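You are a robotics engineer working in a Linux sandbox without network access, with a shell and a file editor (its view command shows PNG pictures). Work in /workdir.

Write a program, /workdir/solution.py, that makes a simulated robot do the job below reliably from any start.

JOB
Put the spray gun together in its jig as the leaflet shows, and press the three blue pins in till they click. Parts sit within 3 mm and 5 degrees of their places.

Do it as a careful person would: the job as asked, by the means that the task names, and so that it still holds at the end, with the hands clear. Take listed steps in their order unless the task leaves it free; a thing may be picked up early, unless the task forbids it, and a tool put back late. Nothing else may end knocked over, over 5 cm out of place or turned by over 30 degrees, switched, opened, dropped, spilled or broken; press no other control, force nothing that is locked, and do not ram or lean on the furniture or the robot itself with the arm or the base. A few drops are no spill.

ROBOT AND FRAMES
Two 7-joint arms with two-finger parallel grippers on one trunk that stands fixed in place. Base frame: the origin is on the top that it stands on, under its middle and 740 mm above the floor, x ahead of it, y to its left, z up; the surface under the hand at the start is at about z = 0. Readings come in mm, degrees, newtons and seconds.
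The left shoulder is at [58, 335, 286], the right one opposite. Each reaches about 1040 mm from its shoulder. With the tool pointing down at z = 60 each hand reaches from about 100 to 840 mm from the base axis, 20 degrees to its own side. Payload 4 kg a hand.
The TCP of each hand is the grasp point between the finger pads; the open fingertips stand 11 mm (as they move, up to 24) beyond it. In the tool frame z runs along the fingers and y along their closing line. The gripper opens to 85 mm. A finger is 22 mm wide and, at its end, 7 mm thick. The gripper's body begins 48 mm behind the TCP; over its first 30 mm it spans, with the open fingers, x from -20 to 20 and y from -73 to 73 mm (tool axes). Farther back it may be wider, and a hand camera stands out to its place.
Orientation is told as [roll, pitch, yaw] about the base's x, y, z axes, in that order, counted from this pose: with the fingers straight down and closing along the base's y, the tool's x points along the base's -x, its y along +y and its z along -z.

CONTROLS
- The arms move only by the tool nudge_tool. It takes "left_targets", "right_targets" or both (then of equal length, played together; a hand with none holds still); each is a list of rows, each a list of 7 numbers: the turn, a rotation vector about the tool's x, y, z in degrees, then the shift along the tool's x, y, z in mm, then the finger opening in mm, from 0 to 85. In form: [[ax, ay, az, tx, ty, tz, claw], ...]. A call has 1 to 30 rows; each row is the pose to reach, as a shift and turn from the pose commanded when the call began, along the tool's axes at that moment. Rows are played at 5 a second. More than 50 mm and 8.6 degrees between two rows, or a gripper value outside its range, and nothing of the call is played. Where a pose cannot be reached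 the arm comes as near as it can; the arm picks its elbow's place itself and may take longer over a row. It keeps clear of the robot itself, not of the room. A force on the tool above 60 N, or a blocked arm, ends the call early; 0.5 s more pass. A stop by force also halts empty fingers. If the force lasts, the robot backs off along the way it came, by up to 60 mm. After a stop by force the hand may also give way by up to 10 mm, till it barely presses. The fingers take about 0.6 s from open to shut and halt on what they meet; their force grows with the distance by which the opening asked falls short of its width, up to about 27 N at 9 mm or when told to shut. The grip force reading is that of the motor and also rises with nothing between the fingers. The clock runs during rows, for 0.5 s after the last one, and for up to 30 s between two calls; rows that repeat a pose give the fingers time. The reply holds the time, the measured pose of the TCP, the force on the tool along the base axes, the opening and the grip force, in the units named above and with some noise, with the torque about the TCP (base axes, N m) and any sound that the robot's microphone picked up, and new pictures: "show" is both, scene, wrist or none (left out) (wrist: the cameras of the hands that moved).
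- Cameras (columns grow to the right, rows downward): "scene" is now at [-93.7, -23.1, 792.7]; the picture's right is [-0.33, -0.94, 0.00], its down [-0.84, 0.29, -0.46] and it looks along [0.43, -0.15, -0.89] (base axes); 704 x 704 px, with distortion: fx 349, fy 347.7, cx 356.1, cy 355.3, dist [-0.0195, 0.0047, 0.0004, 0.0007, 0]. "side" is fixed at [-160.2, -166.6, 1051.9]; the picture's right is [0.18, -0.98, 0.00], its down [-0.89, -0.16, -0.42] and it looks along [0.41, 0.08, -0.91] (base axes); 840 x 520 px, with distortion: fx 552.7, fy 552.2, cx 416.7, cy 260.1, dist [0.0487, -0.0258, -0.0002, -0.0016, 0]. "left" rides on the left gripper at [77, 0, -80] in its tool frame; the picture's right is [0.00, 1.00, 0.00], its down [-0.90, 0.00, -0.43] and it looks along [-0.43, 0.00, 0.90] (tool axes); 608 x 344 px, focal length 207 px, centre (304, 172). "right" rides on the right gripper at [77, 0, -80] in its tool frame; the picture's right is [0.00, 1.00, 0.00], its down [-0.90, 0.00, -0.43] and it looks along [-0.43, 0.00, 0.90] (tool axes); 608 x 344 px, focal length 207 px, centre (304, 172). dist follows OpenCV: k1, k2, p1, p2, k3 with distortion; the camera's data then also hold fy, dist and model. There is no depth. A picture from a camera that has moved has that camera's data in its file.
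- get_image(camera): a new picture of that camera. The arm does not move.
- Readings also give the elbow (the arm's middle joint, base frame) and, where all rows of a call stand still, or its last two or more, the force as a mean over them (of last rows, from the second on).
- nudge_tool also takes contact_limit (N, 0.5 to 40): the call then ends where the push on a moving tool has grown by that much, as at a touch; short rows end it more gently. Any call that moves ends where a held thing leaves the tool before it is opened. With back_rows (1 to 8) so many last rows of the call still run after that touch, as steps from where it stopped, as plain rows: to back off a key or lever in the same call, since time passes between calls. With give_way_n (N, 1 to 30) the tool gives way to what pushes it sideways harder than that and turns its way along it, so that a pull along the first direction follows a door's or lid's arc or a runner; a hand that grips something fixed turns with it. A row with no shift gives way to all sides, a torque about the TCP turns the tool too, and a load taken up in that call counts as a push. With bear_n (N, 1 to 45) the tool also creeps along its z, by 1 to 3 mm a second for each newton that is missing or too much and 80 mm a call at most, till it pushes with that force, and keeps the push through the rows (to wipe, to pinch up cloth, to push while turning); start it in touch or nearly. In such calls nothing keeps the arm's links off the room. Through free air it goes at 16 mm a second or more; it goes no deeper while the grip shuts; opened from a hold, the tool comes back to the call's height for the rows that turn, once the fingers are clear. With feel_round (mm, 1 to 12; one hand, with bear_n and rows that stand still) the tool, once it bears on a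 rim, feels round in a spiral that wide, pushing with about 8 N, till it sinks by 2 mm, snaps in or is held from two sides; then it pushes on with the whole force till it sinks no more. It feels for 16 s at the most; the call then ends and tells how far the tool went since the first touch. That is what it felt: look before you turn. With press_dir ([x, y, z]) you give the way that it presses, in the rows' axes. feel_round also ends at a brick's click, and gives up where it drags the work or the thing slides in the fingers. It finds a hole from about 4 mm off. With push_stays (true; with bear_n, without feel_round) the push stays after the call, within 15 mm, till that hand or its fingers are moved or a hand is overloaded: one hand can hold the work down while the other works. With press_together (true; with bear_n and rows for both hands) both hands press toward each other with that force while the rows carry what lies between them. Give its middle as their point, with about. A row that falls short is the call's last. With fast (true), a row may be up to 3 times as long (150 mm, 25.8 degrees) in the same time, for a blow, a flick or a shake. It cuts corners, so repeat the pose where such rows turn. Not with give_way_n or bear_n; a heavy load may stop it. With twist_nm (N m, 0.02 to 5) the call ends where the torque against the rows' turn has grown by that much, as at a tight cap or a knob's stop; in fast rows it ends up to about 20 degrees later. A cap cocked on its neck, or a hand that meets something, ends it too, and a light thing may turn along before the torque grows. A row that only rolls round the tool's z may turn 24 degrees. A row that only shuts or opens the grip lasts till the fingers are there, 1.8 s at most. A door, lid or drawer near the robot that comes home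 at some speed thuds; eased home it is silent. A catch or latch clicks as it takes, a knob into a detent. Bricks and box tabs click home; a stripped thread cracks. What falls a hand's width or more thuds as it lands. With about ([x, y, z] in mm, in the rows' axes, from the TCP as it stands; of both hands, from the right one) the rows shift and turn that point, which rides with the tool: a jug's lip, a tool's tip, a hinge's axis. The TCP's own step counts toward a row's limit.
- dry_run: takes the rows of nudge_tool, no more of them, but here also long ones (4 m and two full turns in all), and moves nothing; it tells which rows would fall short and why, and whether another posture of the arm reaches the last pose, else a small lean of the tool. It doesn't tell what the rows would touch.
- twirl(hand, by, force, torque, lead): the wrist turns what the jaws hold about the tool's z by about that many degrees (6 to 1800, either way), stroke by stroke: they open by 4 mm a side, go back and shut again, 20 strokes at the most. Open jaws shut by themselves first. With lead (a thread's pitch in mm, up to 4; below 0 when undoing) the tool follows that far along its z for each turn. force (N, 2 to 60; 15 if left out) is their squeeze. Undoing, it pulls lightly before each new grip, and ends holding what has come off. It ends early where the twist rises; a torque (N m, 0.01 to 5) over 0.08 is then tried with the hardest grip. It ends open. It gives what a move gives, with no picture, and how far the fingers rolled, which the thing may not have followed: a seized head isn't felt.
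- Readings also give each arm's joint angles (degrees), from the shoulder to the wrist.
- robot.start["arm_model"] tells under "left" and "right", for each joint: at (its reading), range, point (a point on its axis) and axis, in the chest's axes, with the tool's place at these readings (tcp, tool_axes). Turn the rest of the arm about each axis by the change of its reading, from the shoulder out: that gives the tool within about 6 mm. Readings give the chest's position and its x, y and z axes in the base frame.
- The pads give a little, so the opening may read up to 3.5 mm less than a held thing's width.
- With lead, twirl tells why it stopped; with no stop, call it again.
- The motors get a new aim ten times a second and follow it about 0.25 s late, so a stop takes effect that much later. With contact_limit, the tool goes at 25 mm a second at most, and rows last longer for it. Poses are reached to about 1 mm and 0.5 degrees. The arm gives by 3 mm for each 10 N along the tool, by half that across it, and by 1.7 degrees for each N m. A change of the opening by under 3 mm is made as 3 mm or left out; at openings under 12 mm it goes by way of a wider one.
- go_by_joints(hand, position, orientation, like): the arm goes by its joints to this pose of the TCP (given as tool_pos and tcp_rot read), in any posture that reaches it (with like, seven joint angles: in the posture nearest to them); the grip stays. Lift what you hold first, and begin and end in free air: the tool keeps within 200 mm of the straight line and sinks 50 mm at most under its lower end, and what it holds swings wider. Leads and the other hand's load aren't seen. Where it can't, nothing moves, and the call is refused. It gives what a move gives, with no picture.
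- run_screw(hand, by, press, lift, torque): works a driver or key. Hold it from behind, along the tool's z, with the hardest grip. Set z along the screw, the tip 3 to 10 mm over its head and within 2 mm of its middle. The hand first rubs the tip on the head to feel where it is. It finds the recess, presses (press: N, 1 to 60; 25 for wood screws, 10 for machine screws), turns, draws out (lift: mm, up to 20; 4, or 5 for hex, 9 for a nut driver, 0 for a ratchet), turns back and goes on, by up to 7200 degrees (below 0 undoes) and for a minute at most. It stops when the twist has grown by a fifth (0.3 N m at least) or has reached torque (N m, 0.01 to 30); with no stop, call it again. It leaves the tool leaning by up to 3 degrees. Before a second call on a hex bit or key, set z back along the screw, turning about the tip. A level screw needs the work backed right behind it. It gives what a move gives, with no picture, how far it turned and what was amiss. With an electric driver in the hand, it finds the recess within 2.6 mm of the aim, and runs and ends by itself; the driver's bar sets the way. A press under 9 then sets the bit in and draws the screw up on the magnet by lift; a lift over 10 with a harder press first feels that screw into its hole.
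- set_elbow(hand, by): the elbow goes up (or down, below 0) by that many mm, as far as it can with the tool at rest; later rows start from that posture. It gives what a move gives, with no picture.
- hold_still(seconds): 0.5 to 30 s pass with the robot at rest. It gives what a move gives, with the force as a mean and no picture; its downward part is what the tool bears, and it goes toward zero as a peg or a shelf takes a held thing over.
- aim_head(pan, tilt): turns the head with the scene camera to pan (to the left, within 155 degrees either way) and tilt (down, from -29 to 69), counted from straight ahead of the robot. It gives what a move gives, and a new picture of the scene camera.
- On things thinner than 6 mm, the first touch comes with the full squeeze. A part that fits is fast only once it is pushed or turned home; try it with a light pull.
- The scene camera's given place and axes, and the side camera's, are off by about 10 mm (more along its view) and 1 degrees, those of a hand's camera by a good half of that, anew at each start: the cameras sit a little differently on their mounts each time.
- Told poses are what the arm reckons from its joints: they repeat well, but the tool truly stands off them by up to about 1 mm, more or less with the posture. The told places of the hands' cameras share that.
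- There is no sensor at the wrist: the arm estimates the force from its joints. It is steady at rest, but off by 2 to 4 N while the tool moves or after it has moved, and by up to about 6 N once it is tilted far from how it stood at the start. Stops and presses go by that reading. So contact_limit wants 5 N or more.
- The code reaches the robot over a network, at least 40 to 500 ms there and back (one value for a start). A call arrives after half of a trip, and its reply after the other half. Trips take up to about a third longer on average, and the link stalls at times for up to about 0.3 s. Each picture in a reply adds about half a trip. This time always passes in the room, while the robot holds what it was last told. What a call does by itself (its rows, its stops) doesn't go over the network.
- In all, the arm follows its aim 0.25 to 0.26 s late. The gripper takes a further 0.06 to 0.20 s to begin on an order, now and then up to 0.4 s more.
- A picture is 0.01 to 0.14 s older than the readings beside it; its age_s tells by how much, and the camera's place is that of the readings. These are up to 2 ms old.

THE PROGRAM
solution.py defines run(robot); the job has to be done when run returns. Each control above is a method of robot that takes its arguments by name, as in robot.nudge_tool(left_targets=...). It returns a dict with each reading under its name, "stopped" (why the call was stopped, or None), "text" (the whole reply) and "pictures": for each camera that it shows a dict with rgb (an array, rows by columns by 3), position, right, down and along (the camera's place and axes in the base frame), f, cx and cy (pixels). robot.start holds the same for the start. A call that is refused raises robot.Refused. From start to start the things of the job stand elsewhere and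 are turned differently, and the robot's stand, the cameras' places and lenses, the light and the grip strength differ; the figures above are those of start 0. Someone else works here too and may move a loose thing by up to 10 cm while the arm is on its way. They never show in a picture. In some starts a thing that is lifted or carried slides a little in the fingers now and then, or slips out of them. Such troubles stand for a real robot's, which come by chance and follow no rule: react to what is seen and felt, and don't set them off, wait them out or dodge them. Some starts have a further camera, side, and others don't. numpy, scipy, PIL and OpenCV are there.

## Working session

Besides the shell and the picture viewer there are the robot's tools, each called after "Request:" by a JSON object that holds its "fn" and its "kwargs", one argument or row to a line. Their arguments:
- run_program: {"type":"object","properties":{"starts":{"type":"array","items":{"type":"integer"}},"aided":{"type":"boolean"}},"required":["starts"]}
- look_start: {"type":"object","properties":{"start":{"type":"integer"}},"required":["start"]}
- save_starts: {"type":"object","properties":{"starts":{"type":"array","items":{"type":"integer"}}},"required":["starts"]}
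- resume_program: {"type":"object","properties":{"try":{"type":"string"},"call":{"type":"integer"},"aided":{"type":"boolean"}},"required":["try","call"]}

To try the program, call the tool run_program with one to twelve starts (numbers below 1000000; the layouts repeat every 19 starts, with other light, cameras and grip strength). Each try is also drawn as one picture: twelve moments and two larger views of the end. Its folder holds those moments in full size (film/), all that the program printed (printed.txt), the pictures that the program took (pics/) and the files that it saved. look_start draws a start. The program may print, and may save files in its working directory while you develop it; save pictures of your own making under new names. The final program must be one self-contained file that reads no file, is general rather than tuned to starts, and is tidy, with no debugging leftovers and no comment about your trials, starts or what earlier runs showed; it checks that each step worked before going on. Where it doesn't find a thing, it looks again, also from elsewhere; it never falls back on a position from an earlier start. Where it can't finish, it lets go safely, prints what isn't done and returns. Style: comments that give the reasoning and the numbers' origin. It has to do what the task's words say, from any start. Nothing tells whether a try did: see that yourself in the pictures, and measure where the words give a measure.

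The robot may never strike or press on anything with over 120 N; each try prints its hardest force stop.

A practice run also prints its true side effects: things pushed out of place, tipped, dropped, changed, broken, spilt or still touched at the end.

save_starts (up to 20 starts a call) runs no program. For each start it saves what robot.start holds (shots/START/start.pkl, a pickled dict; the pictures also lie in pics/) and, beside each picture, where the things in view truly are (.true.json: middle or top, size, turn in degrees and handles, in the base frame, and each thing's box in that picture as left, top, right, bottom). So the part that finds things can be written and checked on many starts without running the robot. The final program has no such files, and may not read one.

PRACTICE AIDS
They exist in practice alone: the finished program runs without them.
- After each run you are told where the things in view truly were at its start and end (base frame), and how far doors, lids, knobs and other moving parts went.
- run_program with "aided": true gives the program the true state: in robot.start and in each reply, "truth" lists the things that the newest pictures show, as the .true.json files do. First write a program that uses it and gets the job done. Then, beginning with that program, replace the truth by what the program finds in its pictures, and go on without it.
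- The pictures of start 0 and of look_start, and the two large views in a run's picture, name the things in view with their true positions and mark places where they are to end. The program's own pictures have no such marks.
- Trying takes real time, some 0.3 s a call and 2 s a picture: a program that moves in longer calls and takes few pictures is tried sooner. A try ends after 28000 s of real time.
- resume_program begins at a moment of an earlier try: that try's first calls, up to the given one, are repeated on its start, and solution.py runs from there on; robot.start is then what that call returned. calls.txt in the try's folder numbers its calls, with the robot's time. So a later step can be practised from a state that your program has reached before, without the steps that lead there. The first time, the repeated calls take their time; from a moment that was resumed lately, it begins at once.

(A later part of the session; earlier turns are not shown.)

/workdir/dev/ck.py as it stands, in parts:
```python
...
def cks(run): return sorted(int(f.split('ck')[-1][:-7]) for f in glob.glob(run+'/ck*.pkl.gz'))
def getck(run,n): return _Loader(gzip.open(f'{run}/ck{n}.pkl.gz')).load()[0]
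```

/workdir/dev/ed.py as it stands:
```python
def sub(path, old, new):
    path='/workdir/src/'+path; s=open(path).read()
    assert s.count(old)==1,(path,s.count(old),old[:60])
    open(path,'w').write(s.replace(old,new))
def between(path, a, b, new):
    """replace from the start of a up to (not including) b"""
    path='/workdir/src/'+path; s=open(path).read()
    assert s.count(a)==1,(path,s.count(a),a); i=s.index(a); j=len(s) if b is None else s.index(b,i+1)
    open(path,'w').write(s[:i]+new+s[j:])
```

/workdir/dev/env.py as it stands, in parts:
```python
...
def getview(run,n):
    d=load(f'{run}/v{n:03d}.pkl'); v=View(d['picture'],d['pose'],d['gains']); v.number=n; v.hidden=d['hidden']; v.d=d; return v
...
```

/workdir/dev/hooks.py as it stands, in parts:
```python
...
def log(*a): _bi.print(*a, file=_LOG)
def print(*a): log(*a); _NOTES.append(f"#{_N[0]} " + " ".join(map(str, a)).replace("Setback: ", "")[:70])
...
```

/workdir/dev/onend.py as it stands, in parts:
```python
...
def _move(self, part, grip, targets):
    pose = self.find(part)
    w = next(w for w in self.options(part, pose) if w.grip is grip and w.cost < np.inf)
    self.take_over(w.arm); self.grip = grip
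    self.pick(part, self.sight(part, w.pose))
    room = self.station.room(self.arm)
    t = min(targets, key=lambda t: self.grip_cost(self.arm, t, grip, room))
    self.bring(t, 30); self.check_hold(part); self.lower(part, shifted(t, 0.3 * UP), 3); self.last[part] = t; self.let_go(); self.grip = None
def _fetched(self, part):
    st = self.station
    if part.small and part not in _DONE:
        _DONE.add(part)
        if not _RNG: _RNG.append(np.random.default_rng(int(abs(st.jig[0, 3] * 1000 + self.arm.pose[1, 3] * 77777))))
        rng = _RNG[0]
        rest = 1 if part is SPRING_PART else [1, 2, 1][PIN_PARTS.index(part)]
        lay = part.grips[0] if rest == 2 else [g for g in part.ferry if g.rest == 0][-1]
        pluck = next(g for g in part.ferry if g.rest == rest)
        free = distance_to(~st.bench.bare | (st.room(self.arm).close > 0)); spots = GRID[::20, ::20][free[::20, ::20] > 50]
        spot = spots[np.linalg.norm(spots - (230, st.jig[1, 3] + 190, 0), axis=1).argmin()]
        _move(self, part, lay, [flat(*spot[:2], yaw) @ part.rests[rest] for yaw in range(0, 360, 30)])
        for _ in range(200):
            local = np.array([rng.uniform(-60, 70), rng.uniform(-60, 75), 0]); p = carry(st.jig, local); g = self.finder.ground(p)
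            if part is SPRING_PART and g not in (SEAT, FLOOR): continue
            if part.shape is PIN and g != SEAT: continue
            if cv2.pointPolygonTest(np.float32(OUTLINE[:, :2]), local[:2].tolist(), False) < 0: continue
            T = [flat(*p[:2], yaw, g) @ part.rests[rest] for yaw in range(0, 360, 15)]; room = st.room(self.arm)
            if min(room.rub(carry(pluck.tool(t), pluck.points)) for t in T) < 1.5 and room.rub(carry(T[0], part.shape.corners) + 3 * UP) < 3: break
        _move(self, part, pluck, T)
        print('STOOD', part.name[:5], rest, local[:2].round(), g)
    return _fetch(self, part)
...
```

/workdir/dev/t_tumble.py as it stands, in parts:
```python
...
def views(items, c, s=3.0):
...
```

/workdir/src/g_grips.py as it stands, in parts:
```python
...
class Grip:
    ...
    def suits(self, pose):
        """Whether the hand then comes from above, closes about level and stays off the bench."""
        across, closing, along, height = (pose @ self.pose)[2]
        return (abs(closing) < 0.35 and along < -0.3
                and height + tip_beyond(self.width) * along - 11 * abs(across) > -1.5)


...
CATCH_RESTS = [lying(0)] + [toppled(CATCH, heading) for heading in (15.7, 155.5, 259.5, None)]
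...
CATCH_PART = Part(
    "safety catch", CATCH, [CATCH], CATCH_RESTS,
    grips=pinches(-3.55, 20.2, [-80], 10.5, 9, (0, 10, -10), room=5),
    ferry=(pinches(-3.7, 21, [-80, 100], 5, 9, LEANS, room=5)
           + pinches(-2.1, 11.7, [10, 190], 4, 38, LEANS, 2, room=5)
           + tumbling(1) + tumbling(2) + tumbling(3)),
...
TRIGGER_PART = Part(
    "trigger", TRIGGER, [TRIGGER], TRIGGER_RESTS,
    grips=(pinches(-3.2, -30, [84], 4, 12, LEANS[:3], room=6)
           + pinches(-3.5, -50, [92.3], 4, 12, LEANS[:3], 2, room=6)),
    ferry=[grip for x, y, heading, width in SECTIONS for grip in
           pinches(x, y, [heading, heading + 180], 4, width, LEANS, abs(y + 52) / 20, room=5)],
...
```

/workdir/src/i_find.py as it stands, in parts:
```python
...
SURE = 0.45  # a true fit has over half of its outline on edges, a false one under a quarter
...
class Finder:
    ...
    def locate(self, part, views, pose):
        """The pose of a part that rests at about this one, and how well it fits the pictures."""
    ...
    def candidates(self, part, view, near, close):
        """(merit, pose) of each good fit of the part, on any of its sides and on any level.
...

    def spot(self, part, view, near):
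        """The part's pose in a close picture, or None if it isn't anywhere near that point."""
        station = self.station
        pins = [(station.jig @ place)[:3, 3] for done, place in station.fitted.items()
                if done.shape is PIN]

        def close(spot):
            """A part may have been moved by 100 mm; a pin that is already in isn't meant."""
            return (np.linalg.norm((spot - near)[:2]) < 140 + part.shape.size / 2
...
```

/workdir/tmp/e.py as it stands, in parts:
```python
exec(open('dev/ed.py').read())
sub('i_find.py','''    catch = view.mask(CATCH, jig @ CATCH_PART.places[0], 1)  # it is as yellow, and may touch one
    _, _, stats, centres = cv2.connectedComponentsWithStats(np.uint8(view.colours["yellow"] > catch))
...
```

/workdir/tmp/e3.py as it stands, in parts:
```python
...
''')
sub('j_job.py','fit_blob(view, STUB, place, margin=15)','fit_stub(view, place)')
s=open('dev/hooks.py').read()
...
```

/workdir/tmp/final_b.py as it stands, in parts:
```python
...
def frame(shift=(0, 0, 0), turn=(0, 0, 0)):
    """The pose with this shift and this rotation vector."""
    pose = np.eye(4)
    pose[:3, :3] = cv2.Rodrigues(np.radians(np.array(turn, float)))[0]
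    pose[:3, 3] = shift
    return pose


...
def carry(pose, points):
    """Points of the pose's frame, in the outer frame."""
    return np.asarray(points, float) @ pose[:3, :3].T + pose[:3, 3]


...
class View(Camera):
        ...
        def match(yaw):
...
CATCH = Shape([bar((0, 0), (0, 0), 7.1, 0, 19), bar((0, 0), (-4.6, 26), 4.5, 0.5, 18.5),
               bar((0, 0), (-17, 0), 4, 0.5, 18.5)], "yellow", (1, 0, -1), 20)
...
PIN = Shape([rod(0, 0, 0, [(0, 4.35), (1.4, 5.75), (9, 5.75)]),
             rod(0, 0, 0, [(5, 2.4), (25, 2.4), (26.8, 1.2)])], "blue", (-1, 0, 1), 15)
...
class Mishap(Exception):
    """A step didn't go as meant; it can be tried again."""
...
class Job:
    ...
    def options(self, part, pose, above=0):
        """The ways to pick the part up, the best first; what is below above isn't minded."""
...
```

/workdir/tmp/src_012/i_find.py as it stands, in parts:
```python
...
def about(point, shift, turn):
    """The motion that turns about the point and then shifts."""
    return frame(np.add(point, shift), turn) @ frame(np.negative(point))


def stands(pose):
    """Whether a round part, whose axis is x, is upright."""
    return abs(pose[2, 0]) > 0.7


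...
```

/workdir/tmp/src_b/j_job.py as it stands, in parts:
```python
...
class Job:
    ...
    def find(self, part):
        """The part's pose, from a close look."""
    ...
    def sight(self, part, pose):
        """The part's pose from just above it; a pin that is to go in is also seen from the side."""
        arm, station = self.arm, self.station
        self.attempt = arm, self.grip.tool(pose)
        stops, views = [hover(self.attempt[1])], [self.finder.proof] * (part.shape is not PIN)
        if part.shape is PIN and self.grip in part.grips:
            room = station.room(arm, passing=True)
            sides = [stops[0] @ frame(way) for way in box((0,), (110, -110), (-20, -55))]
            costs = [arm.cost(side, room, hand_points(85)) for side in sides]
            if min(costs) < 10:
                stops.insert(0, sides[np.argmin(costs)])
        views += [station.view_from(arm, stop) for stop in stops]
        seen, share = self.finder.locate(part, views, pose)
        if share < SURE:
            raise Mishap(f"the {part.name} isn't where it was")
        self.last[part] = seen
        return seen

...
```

View /workdir/tmp/a.png

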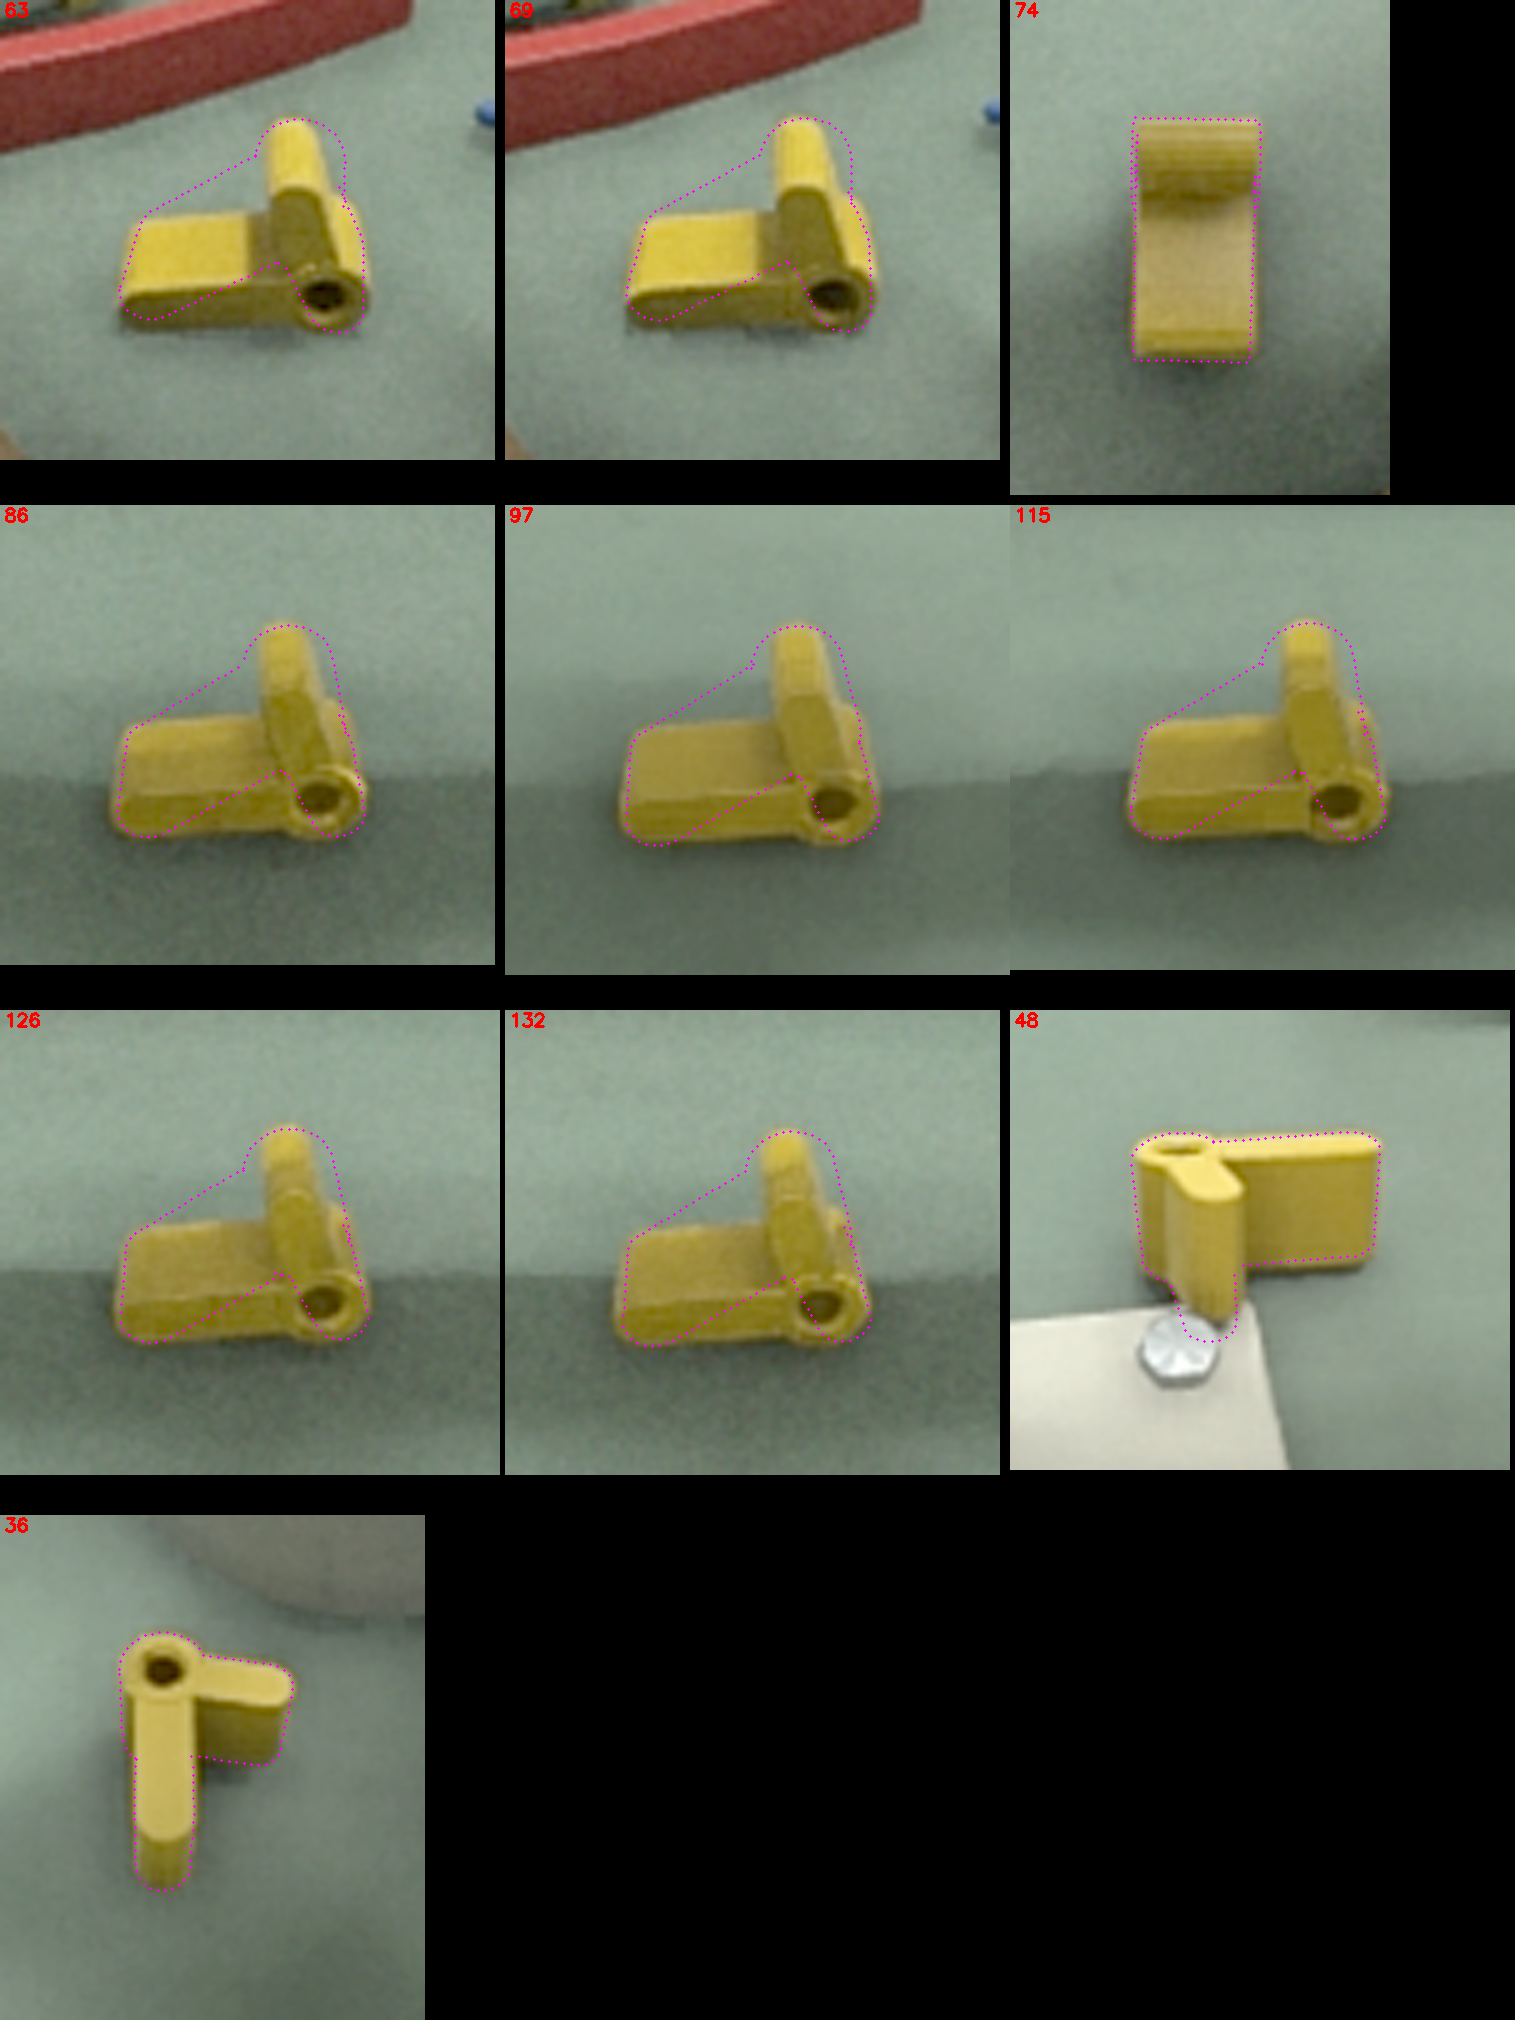

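```bash
cd /workdir && grep -n "^def outline" -A110 src/b_vision.py | sed -n 1,125p; grep -n "^CATCH\b\|^CATCH =" -A4 src/c_parts.py
```

```text
137:def outline(view, shape, pose, spacing=2.5):
138-    """Points of the shape on its silhouette, with the outward normals in the picture."""
139-    points, normals = [], []
140-    for piece in shape.pieces:
141-        pixels = view.project(carry(pose, piece))
142-        hull = cv2.convexHull(np.float32(pixels), returnPoints=False).ravel()
143-        after = np.roll(hull, -1)
144-        sides = pixels[after] - pixels[hull]
145-        lengths = np.linalg.norm(sides, axis=1)
146-        ends = np.cumsum(lengths)
147-        along = np.arange(spacing / 2, min(ends[-1], 3000), spacing)
148-        k = np.searchsorted(ends, along)
149-        share = (1 - (ends[k] - along) / lengths[k])[:, None]
150-        points.append(piece[hull[k]] * (1 - share) + piece[after[k]] * share)
151-        normals.append(unit(sides[k])[:, ::-1] * [1, -1])
152-    points, normals = np.vstack(points), np.vstack(normals)
153-    pixels = view.project(carry(pose, points))
154-    # What counts is an edge with the shape on one side only, for 3 px each way.
155-    own = view.mask(shape, pose)
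156-    keep = view.inside(pixels)
157-    for step, wanted in ((1.6, 0), (3.0, 0), (-1.2, 1)):
158-        keep &= sample(own, pixels + step * normals, cv2.INTER_NEAREST) == wanted
159-    return points[keep], normals[keep]
160-
161-
162-def find_edges(image, tint, pixels, normals, reach):
163-    """The strongest step along each normal, to a tenth of a pixel, and its height.
164-
165-    The step is a fall of rgb @ tint going outward, or with no tint any change of colour.
166-    """
167-    steps = np.arange(-reach - 1.5, reach + 1.6, 0.5)
168-    line = pixels[:, None] + steps[:, None] * normals[:, None]
169-    beside = (normals[:, ::-1] * [1, -1])[:, None]
170-    rgb = sum(sample(image, line + k * beside, cv2.INTER_CUBIC) for k in (-1, 0, 1)) / 3
171-    fall = (rgb[:, :-4] + rgb[:, 1:-3] - rgb[:, 3:-1] - rgb[:, 4:]) / 2
172-    fall = np.linalg.norm(fall, axis=2) if tint is None else fall @ tint
173-    best = np.argmax(fall[:, 1:-1], axis=1) + 1
174-    a, b, c = (fall[np.arange(len(best)), best + k] for k in (-1, 0, 1))
175-    vertex = np.clip(0.5 * (a - c) / np.minimum(a - 2 * b + c, -1e-6), -1, 1)
176-    offset = steps[2:-2][best] + 0.5 * vertex
177-    return pixels + offset[:, None] * normals, np.where((b >= a) & (b >= c), b, 0)
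178-
179-
180-def fit(targets, sigma, reaches=(6, 4, 2.5, 2, 2)):
181-    """Least-squares fit of shapes to the edges of their pictures.
182-
183-    A target is (view, shape, place, hidden): place(x) is the shape's pose for the
184-    unknowns x, which start at zero and stray by about sigma; hidden masks pixels
185-    that must not be used.  Returns x and, for each target, the number of silhouette
186-    points in sight and the share of them that lie within a pixel of an edge.
187-    """
188-    sigma = np.array(sigma, float)
189-    x = np.zeros(len(sigma))
190-    for reach in reaches:
191-        matches = []
192-        for view, shape, place, hidden in targets:
193-            pose = place(x)
194-            points, normals = outline(view, shape, pose)
195-            pixels = view.project(carry(pose, points))
196-            free = sample(hidden, pixels, cv2.INTER_NEAREST) == 0
197-            points, normals, pixels = points[free], normals[free], pixels[free]
198-            edges, height = find_edges(view.rgb, shape.tint, pixels, normals, reach)
199-            good = height > shape.least_step
200-            matches.append((points[good], normals[good], edges[good], len(points)))
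201-
202-        def misses(x):
203-            return [((view.project(carry(place(x), points)) - edges) * normals).sum(1)
204-                    for (view, _, place, _), (points, normals, edges, _) in zip(targets, matches)]
205-
206-        now = np.concatenate(misses(x))
207-        slope = np.stack([(np.concatenate(misses(x + 0.01 * e)) - now) / 0.01
208-                          for e in np.eye(len(x))], 1)
209-        step = np.zeros(len(x))
210-        for scale in reach * np.array([1, 0.5, 0.3, 0.2, 0.2]):
211-            # Neighbouring points share their errors, so each counts as 0.6 px unsure.
212-            weight = 1 / (1 + ((now + slope @ step) / scale) ** 2) ** 2 / 0.6 ** 2
213-            normal = slope.T @ (slope * weight[:, None]) + np.diag(sigma ** -2)
214-            step = -np.linalg.solve(normal, slope.T @ (weight * now) + x / sigma ** 2)
215-        x = x + step
216-    counts = [match[3] for match in matches]
217-    shares = [float((np.abs(m) < 1).sum() / max(n, 1)) for m, n in zip(misses(x), counts)]
218-    return x, counts, shares
219-
220-
221-def search(view, shape, rest, backdrop="bench", wanted=lambda spot: True):
222-    """Where the shape may lie as in the pose rest, by its colour: (score, pose), best first.
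223-
224-    Round each blob of the colour, the picture is redrawn as if the camera looked straight
225-    down, so that the shape's image only shifts as it moves, and matched in every heading.
226-    The score is the share of the image that has the colour, times the share of a narrow
227-    ring round it that is backdrop (None: any other colour).  What is out of sight counts
228-    as 0.35.
229-    """
230-    corners = carry(rest, shape.corners)
231-    middle = midway(corners)
232-    extent = np.linalg.norm((corners - middle)[:, :2], axis=1).max()
233-    colour = view.colours[shape.colour] * (1 - view.hidden)
234-    backdrop = view.colours[backdrop] if backdrop else 1 - view.colours[shape.colour]
235-    _, _, stats, centres = cv2.connectedComponentsWithStats(np.uint8(colour))
236-    finds = []
237-    for area, spot in zip(stats[1:, 4], view.on_plane(centres[1:], middle[2])):
238-        height, far = view.eye[2] - spot[2], np.linalg.norm(spot - view.eye)
239-        area *= (view.depth(spot) / view.f[0]) ** 2 * view.depth(spot) / height
240-        # A blob may be a small piece of the thing, or the thing run together with others.
241-        if not 0.07 < area / shape.area < 6 or far > min(3 * height, 1400) or not wanted(spot):
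242-            continue
243-        cell = (extent + 10 * far / height) / 30  # mm a pixel: the shape spans 60 of the 131
244-        plan = Camera(frame(view.eye, (180, 0, 0)), height / cell,
245-                      65 - (spot - view.eye)[:2] * [1, -1] / cell, np.array([131, 131]))
246-        pixels, seen = view.seen(plan.on_plane(np.dstack(np.mgrid[:131, :131][::-1]), spot[2]))
247-        own, behind = (np.float32(np.where(seen, sample(image, pixels), 0.35))
95:CATCH = Shape([bar((0, 0), (0, 0), 7.1, 0, 19), bar((0, 0), (-4.6, 26), 4.5, 0.5, 18.5),
96-               bar((0, 0), (-17, 0), 4, 0.5, 18.5)], "yellow", (1, 0, -1), 20)
97-BLADE = [(0, 14), (0, 0), (-4, -37.5), (-2.2, -81.4), (2.7, -119.2)]
98-TRIGGER = Shape([bar((0, 0), (0, 0), 8.5, 0, 19)]
99-                + [bar(a, b, 6, 0, 19) for a, b in zip(BLADE, BLADE[1:])], "red", (1, -1, 0), 20)
```

```bash
cd /workdir && python3 - <<'E'
exec(open('dev/ed.py').read())
sub('i_find.py','''    def spot(self, part, view, near):''','''    def confirm(self, part, views, pose):
        """The pose of a part that was spotted at this one, or None if it is gone.

        From straight above, the catch looks much the same on two of its sides.  From a slant,
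        the wrong one has well under two thirds of its outline on edges.
        """
        seen, share = self.locate(part, views, pose)
        finds, near = [(0, seen if share > SURE else None)], carry(pose, part.shape.middle)
        if part is CATCH_PART and share < 0.65:
            finds += self.candidates(part, views[-1], near,
                                     lambda spot: np.linalg.norm((spot - near)[:2]) < 20)
        return max(finds, key=lambda find: find[0])[1]

    def spot(self, part, view, near):''')
sub('j_job.py','''        seen, share = self.finder.locate(part, views, pose)
        if share < SURE:
            raise Mishap(f"the {part.name} isn't where it was")''','''        seen = self.finder.confirm(part, views, pose)
        if seen is None:
            raise Mishap(f"the {part.name} isn't where it was")''')
E
awk 'length>100{print FILENAME": "FNR}' src/*.py
cat > tmp/t.py <<'E'
exec(open('dev/ck.py').read())
import re
def side(p): return int(np.argmax([r[2,:3]@p[2,:3] for r in CATCH_RESTS]))
def one(run):
    out=[]; L=open(run+'/log.txt').read().split('\n'); ck=None; pose=None; last=None
    for l in L:
        m=re.match(r'===== (.*) at call (\d+)',l)
        if m: ck=(m[1],int(m[2])); pose=None
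        if not ck or ck[0]!='safety catch': continue
        m=re.match(r'    options \(([-\d.]+),([-\d.]+),([-\d.]+)\|\[(.*)\]\) 0 ',l)
        if m: pose=frame([float(x) for x in m.groups()[:3]],[float(x) for x in m[4].split()]); proof=last
        m=re.match(r'    fit v(\d+) CATCH ',l)
        if m:
            last=int(m[1])
            if pose is not None and last!=proof:
                try: job=getck(run,ck[1] or cks(run)[0])
                except Exception: pose=None; continue
                V=[getview(run,proof),getview(run,last)]
                if V[1].d['load'] is None:
                    job.station.fitted={} ; job.station.jig=V[1].d['jig']; job.station.plate=V[1].d['plate']
                    s=job.finder.locate(CATCH_PART,V,pose)[1]
                    if s<0.65:
                        p=job.finder.confirm(CATCH_PART,V,pose); T=[t for t in V[1].d.get('truth') or [] if t['name']=='safety catch']
                        out.append(f"{run} v{last} side {side(pose)} share {s:.2f} -> "+('None' if p is None else f"side {side(p)} share {job.finder.locate(CATCH_PART,V[1:],p)[1]:.2f} {carry(p,CATCH.middle).round()}")+f" {T and (T[0]['centre'],T[0].get('tilt'))}")
                    else: out.append('ok')
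                pose=None
    return out
if __name__=='__main__':
    import multiprocessing as mp
    runs=[r for p in sys.argv[1:] for r in sorted(glob.glob('runs/'+p)) if os.path.exists(r+'/log.txt')]
    with mp.Pool(2) as pool:
        for o in pool.imap(one,runs):
            if o: print('\n'.join(o),flush=True)
E
OMP_NUM_THREADS=1 timeout 200 python3 tmp/t.py '04*' '03*' 2>&1 | sort | uniq -c | cut -c1-170
```

```text
    108 ok
      1 runs/034_start126 v18 side 0 share 0.65 -> side 0 share 0.65 [621. 123.   9.] ([622.0, 123.0, 10.0], 1)
      1 runs/039_start112 v20 side 0 share 0.00 -> None ([198.0, 110.0, 10.0], 1)
      1 runs/047_start146 v115 side 2 share 0.42 -> side 1 share 1.00 [500. 140.  11.] ([500.0, 140.0, 10.0], 90)
      1 runs/047_start146 v126 side 2 share 0.37 -> side 1 share 0.99 [501. 140.  11.] ([500.0, 140.0, 10.0], 90)
      1 runs/047_start146 v132 side 2 share 0.40 -> side 1 share 0.97 [501. 140.  11.] ([500.0, 140.0, 10.0], 90)
      1 runs/047_start146 v149 side 2 share 0.36 -> side 1 share 1.00 [461. 180.  11.] ([460.0, 180.0, 10.0], 90)
      1 runs/047_start146 v158 side 2 share 0.33 -> side 1 share 1.00 [460. 180.  11.] ([460.0, 180.0, 10.0], 90)
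      1 runs/047_start146 v177 side 2 share 0.37 -> side 1 share 1.00 [500. 220.  11.] ([500.0, 219.0, 10.0], 90)
      1 runs/047_start146 v186 side 2 share 0.33 -> side 1 share 1.00 [501. 220.  11.] ([500.0, 219.0, 10.0], 90)
      1 runs/047_start146 v192 side 2 share 0.30 -> side 1 share 0.97 [501. 220.  11.] ([500.0, 219.0, 10.0], 90)
      1 runs/047_start146 v218 side 2 share 0.33 -> side 1 share 0.93 [460. 100.  11.] ([460.0, 100.0, 10.0], 90)
      1 runs/047_start146 v224 side 2 share 0.34 -> side 1 share 0.97 [459. 100.  11.] ([460.0, 100.0, 10.0], 90)
      1 runs/047_start146 v63 side 2 share 0.38 -> side 1 share 0.80 [220.  99.  11.] ([220.0, 100.0, 10.0], 90)
      1 runs/047_start146 v69 side 2 share 0.32 -> side 1 share 0.78 [220.  99.  11.] ([220.0, 100.0, 10.0], 90)
      1 runs/047_start146 v86 side 2 share 0.36 -> side 1 share 1.00 [461. 141.  11.] ([460.0, 141.0, 10.0], 90)
      1 runs/047_start146 v97 side 2 share 0.38 -> side 1 share 0.99 [460. 141.  11.] ([460.0, 141.0, 10.0], 90)
```

```bash
cd /workdir && sed "s/CATCH_RESTS/TRIGGER_RESTS/g; s/CATCH_PART/TRIGGER_PART/g; s/'safety catch'/'trigger'/g; s/CATCH/TRIGGER/g; s/^import re/import re\nimport inspect\n_s=open('src\/i_find.py').read().replace('if part is CATCH_PART and share < 0.65','if share < 0.65'); exec(_s)/" tmp/t.py > tmp/t2.py; sed -i "s/if part is TRIGGER_PART and share < 0.65/if part is CATCH_PART and share < 0.65/" tmp/t2.py; head -5 tmp/t2.py; OMP_NUM_THREADS=1 timeout 200 python3 tmp/t2.py '04*' '03*' '02*' 2>&1 | sort | uniq -c | cut -c1-170; grep -h "Setback: the trigger isn" runs/0*/log.txt | wc -l
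python3 - <<'E'
s=open('/workdir/dev/onend.py').read()
s=s.replace("""    pose = self.find(part)
    w = next(w for w in self.options(part, pose) if w.grip is grip and w.cost < np.inf)
""","""    pose = self.find(part)
    if grip.rest and part.stands(pose) and not grip.suits(pose): pose = about(carry(pose, PIN.middle), 0, 180 * pose[:3, 1]) @ pose
    w = next((w for w in self.options(part, pose) if w.grip is grip and w.cost < np.inf), None)
    if w is None: raise Mishap('hook gives up')
""").replace("if part.small and part not in _DONE","if part.shape is PIN and part not in _DONE")
open('/workdir/dev/onend.py','w').write(s)
E
python3 dev/build.py dev/hooks.py dev/onend.py
```

```text
exec(open('dev/ck.py').read())
import re
import inspect
_s=open('src/i_find.py').read().replace('if part is CATCH_PART and share < 0.65','if share < 0.65'); exec(_s)
def side(p): return int(np.argmax([r[2,:3]@p[2,:3] for r in TRIGGER_RESTS]))
    158 ok
      1 runs/022_start34 v36 side 0 share 0.65 -> side 0 share 0.65 [261. -38.   9.] ([262.0, -39.0, 10.0], 0)
      1 runs/022_start37 v49 side 0 share 0.00 -> None ([222.0, -19.0, 10.0], 0)
      1 runs/030_start66 v301 side 0 share 0.49 -> side 3 share 0.94 [422. -20.  22.] ([422.0, -20.0, 22.0], 167)
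      1 runs/030_start67 v73 side 0 share 0.63 -> side 0 share 0.75 [ 286. -158.   10.] ([293.0, -155.0, 16.0], 0)
      1 runs/030_start68 v169 side 0 share 0.61 -> side 0 share 0.76 [149.  34.   7.] ([147.0, 33.0, 10.0], 180)
      1 runs/030_start71 v81 side 0 share 0.00 -> None ([101.0, -77.0, 10.0], 0)
      1 runs/034_start72 v36 side 0 share 0.02 -> None ([221.0, -22.0, 10.0], 0)
      1 runs/034_start72 v40 side 0 share 0.64 -> side 0 share 0.64 [221. -22.   9.] ([221.0, -22.0, 10.0], 0)
      1 runs/036_start90 v53 side 0 share 0.00 -> None ([140.0, -65.0, 10.0], 0)
10
```

```bash
cd /workdir && python3 - <<'E'
exec(open('dev/ed.py').read())
between('i_find.py','    def confirm(self','    def spot(self','''    def confirm(self, part, views, pose):
        """The pose of a part that was spotted at this one, or None if it is gone.

        From straight above, a toppled lever looks much the same on two of its sides.  From a
        slant, the wrong one has well under two thirds of its outline on edges.
        """
        seen, share = self.locate(part, views, pose)
        if part in (CATCH_PART, TRIGGER_PART) and share < 0.65:
            near = carry(pose, part.shape.middle)
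            finds = self.candidates(part, views[-1], near,
                                    lambda spot: np.linalg.norm((spot - near)[:2]) < 20)
            _, best = max(finds, key=lambda find: find[0], default=(0, pose))
            if best[2, :3] @ pose[2, :3] < 0.5:  # another side is up
                return best
        return seen if share > SURE else None

''')
E
awk 'length>100{print FILENAME": "FNR}' src/*.py; OMP_NUM_THREADS=1 timeout 200 python3 tmp/t.py '047*' '039*' 2>&1 | sort | uniq -c | cut -c1-120;  OMP_NUM_THREADS=1 timeout 200 python3 tmp/t2.py '030*' 2>&1 | sort | uniq -c | cut -c1-150; python3 dev/build.py dev/hooks.py dev/onend.py
```

```text
     25 ok
      1 runs/039_start112 v20 side 0 share 0.00 -> None ([198.0, 110.0, 10.0], 1)
      1 runs/047_start146 v115 side 2 share 0.42 -> side 1 share 1.00 [500. 140.  11.] ([500.0, 140.0, 10.0], 90)
      1 runs/047_start146 v126 side 2 share 0.37 -> side 1 share 0.99 [501. 140.  11.] ([500.0, 140.0, 10.0], 90)
      1 runs/047_start146 v132 side 2 share 0.40 -> side 1 share 0.97 [501. 140.  11.] ([500.0, 140.0, 10.0], 90)
      1 runs/047_start146 v149 side 2 share 0.36 -> side 1 share 1.00 [461. 180.  11.] ([460.0, 180.0, 10.0], 90)
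      1 runs/047_start146 v158 side 2 share 0.33 -> side 1 share 1.00 [460. 180.  11.] ([460.0, 180.0, 10.0], 90)
      1 runs/047_start146 v177 side 2 share 0.37 -> side 1 share 1.00 [500. 220.  11.] ([500.0, 219.0, 10.0], 90)
      1 runs/047_start146 v186 side 2 share 0.33 -> side 1 share 1.00 [501. 220.  11.] ([500.0, 219.0, 10.0], 90)
      1 runs/047_start146 v192 side 2 share 0.30 -> side 1 share 0.97 [501. 220.  11.] ([500.0, 219.0, 10.0], 90)
      1 runs/047_start146 v218 side 2 share 0.33 -> side 1 share 0.93 [460. 100.  11.] ([460.0, 100.0, 10.0], 90)
      1 runs/047_start146 v224 side 2 share 0.34 -> side 1 share 0.97 [459. 100.  11.] ([460.0, 100.0, 10.0], 90)
      1 runs/047_start146 v63 side 2 share 0.38 -> side 1 share 0.80 [220.  99.  11.] ([220.0, 100.0, 10.0], 90)
      1 runs/047_start146 v69 side 2 share 0.32 -> side 1 share 0.78 [220.  99.  11.] ([220.0, 100.0, 10.0], 90)
      1 runs/047_start146 v86 side 2 share 0.36 -> side 1 share 1.00 [461. 141.  11.] ([460.0, 141.0, 10.0], 90)
      1 runs/047_start146 v97 side 2 share 0.38 -> side 1 share 0.99 [460. 141.  11.] ([460.0, 141.0, 10.0], 90)
     27 ok
      1 runs/030_start66 v301 side 0 share 0.49 -> side 3 share 0.94 [422. -20.  22.] ([422.0, -20.0, 22.0], 167)
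      1 runs/030_start67 v73 side 0 share 0.63 -> side 0 share 0.63 [ 292. -155.   16.] ([293.0, -155.0, 16.0], 0)
      1 runs/030_start68 v169 side 0 share 0.61 -> side 0 share 0.62 [147.  34.   9.] ([147.0, 33.0, 10.0], 180)
      1 runs/030_start71 v81 side 0 share 0.00 -> None ([101.0, -77.0, 10.0], 0)
```

Request:
{"fn": "run_program", "kwargs": {
  "starts": [146,144],
  "aided": true
}}

```text
start 146: the program ran to its end; ended at 1032 s after 356 calls; force stops 0; side effects: none; picture: runs/048_start146/film.png
truly, at the start (base frame, mm): safety catch middle [44.0, -84.0, 10.0], turned -141.0 degrees; trigger middle [196.0, 31.0, 10.0], turned -88.0 degrees; gun valve middle [278.0, 64.0, 10.0], turned -90.0 degrees; gun cover middle [244.0, -521.0, 7.0], turned 177.0 degrees; trigger spring middle [328.0, 126.0, 25.0], turned -85.0 degrees; push pin middle [146.0, 92.0, 6.0], turned -65.0 degrees; push pin middle [147.0, 202.0, 6.0], turned 81.0 degrees; push pin middle [75.0, 75.0, 6.0], turned -35.0 degrees; pump manifold middle [340.0, 330.0, 28.0], turned -90.0 degrees; leaflet middle [503.0, -209.0, 133.0], turned -91.0 degrees; parts block middle [306.0, 124.0, 11.0], turned -85.0 degrees; plunger seal middle [240.0, 277.0, 5.0], turned -90.0 degrees; plunger seal middle [240.0, 341.0, 5.0], turned -90.0 degrees; leaflet middle [529.0, 570.0, 133.0], turned -90.0 degrees; gun shell middle [264.0, -199.0, 20.0], turned -90.0 degrees; plunger seal middle [240.0, 405.0, 5.0], turned -90.0 degrees
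truly, at the end (base frame, mm): safety catch middle [198.0, -226.0, 19.0], turned -91.0 degrees; trigger middle [254.0, -197.0, 20.0], turned -91.0 degrees; gun valve middle [249.0, -177.0, 20.0], turned -90.0 degrees; gun cover middle [264.0, -198.0, 27.0], turned -90.0 degrees; trigger spring middle [319.0, -179.0, 20.0], turned -90.0 degrees; push pin middle [323.0, -125.0, 25.0], turned -132.0 degrees; push pin middle [197.0, -276.0, 25.0], turned 88.0 degrees; push pin middle [328.0, -261.0, 25.0], turned 117.0 degrees; ceramic plunger middle [240.0, 735.0, 20.0], turned -90.0 degrees; ceramic plunger middle [240.0, 793.0, 20.0], turned -90.0 degrees; ceramic plunger middle [240.0, 851.0, 20.0], turned -90.0 degrees; brass ring middle [170.0, 405.0, 5.0], turned -90.0 degrees; plunger seal middle [240.0, 405.0, 5.0], turned -90.0 degrees; leaflet middle [529.0, 570.0, 133.0], turned -90.0 degrees; brass ring middle [170.0, 341.0, 5.0], turned -90.0 degrees
#154 STOOD pin 1 1 [17.  0.] 6.0 | #168 the fingers don't get down to the pin 1. | #178 the fingers don't get down to the pin 1. | #188 the fingers don't get down to the pin 1. | #198 the fingers don't get down to the pin 1. | #206 the pin 1 isn't where it was. | #235 stopped (left hand): the held thing left the tool. | #281 hook gives up. | #328 hook gives up. | #354 The spray gun is put together. [1032s 299MB]

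start 144: the program ran to its end; ended at 1616 s after 538 calls; force stops 0; side effects: sg shell was pushed out of place; picture: runs/048_start144/film.png
truly, at the start (base frame, mm): safety catch middle [169.0, 239.0, 10.0], turned 97.0 degrees; trigger middle [369.0, 120.0, 10.0], turned -109.0 degrees; gun valve middle [382.0, 137.0, 10.0], turned -88.0 degrees; gun cover middle [362.0, -406.0, 7.0], turned 16.0 degrees; trigger spring middle [422.0, 232.0, 25.0], turned -90.0 degrees; push pin middle [103.0, -11.0, 6.0], turned 32.0 degrees; push pin middle [238.0, 254.0, 6.0], turned 95.0 degrees; push pin middle [211.0, 81.0, 6.0], turned -19.0 degrees; gun shell middle [364.0, -99.0, 20.0], turned -90.0 degrees; pump manifold middle [440.0, 430.0, 28.0], turned -90.0 degrees; leaflet middle [607.0, -135.0, 133.0], turned -89.0 degrees; plunger seal middle [340.0, 441.0, 5.0], turned -90.0 degrees; plunger seal middle [340.0, 377.0, 5.0], turned -90.0 degrees; plunger seal middle [340.0, 505.0, 5.0], turned -90.0 degrees; parts block middle [400.0, 232.0, 11.0], turned -90.0 degrees; brass ring middle [270.0, 441.0, 5.0], turned -90.0 degrees
truly, at the end (base frame, mm): safety catch middle [237.0, -150.0, 26.0], turned -124.0 degrees; trigger middle [289.0, -185.0, 23.0], turned -142.0 degrees; gun valve middle [307.0, -168.0, 24.0], turned -144.0 degrees; gun cover middle [298.0, -192.0, 30.0], turned -144.0 degrees; trigger spring middle [346.0, -226.0, 19.0], turned -144.0 degrees; push pin middle [391.0, -197.0, 28.0], turned 77.0 degrees; push pin middle [284.0, -280.0, 23.0], turned 64.0 degrees; push pin middle [301.0, -170.0, 11.0], turned 97.0 degrees; brass ring middle [270.0, 505.0, 5.0], turned -90.0 degrees; plunger seal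 middle [340.0, 505.0, 5.0], turned -90.0 degrees; brass ring middle [270.0, 441.0, 5.0], turned -90.0 degrees; ceramic plunger middle [340.0, 835.0, 20.0], turned -90.0 degrees; plunger seal middle [340.0, 441.0, 5.0], turned -90.0 degrees; brass ring middle [270.0, 377.0, 5.0], turned -90.0 degrees; ceramic plunger middle [340.0, 893.0, 20.0], turned -90.0 degrees
#118 STOOD pin 1 1 [ 18. -15.] 6.0 | #192 hook gives up. | #279 STOOD pin 3 1 [-49. -59.] 6.0 | #285 the pin 3 isn't where it was. | #306 the pin 3 doesn't seem to sit right. | #352 the pin 3 doesn't seem to sit right. | #363 the pin 3 isn't where it was. | #378 the pin 3 isn't where it was. | #394 no hand can take the pin 3 as it lies. | #402 no hand can take the pin 3 as it lies. | #412 the pin 3 isn't where it was. | #424 the pin 3 isn't where it was. | #436 the pin 3 isn't where it was. | #455 NODRAG pin 3 | #455 no hand can take the pin 3 as it lies. | #505 no hand can take the pin 3 as it lies. | #512 no hand can take the pin 3 as it lies. | #519 the pin 3 isn't where it was. | #534 the pin 3 isn't where it was. | #536 Not done: pin 3. [1615s 358MB]
```

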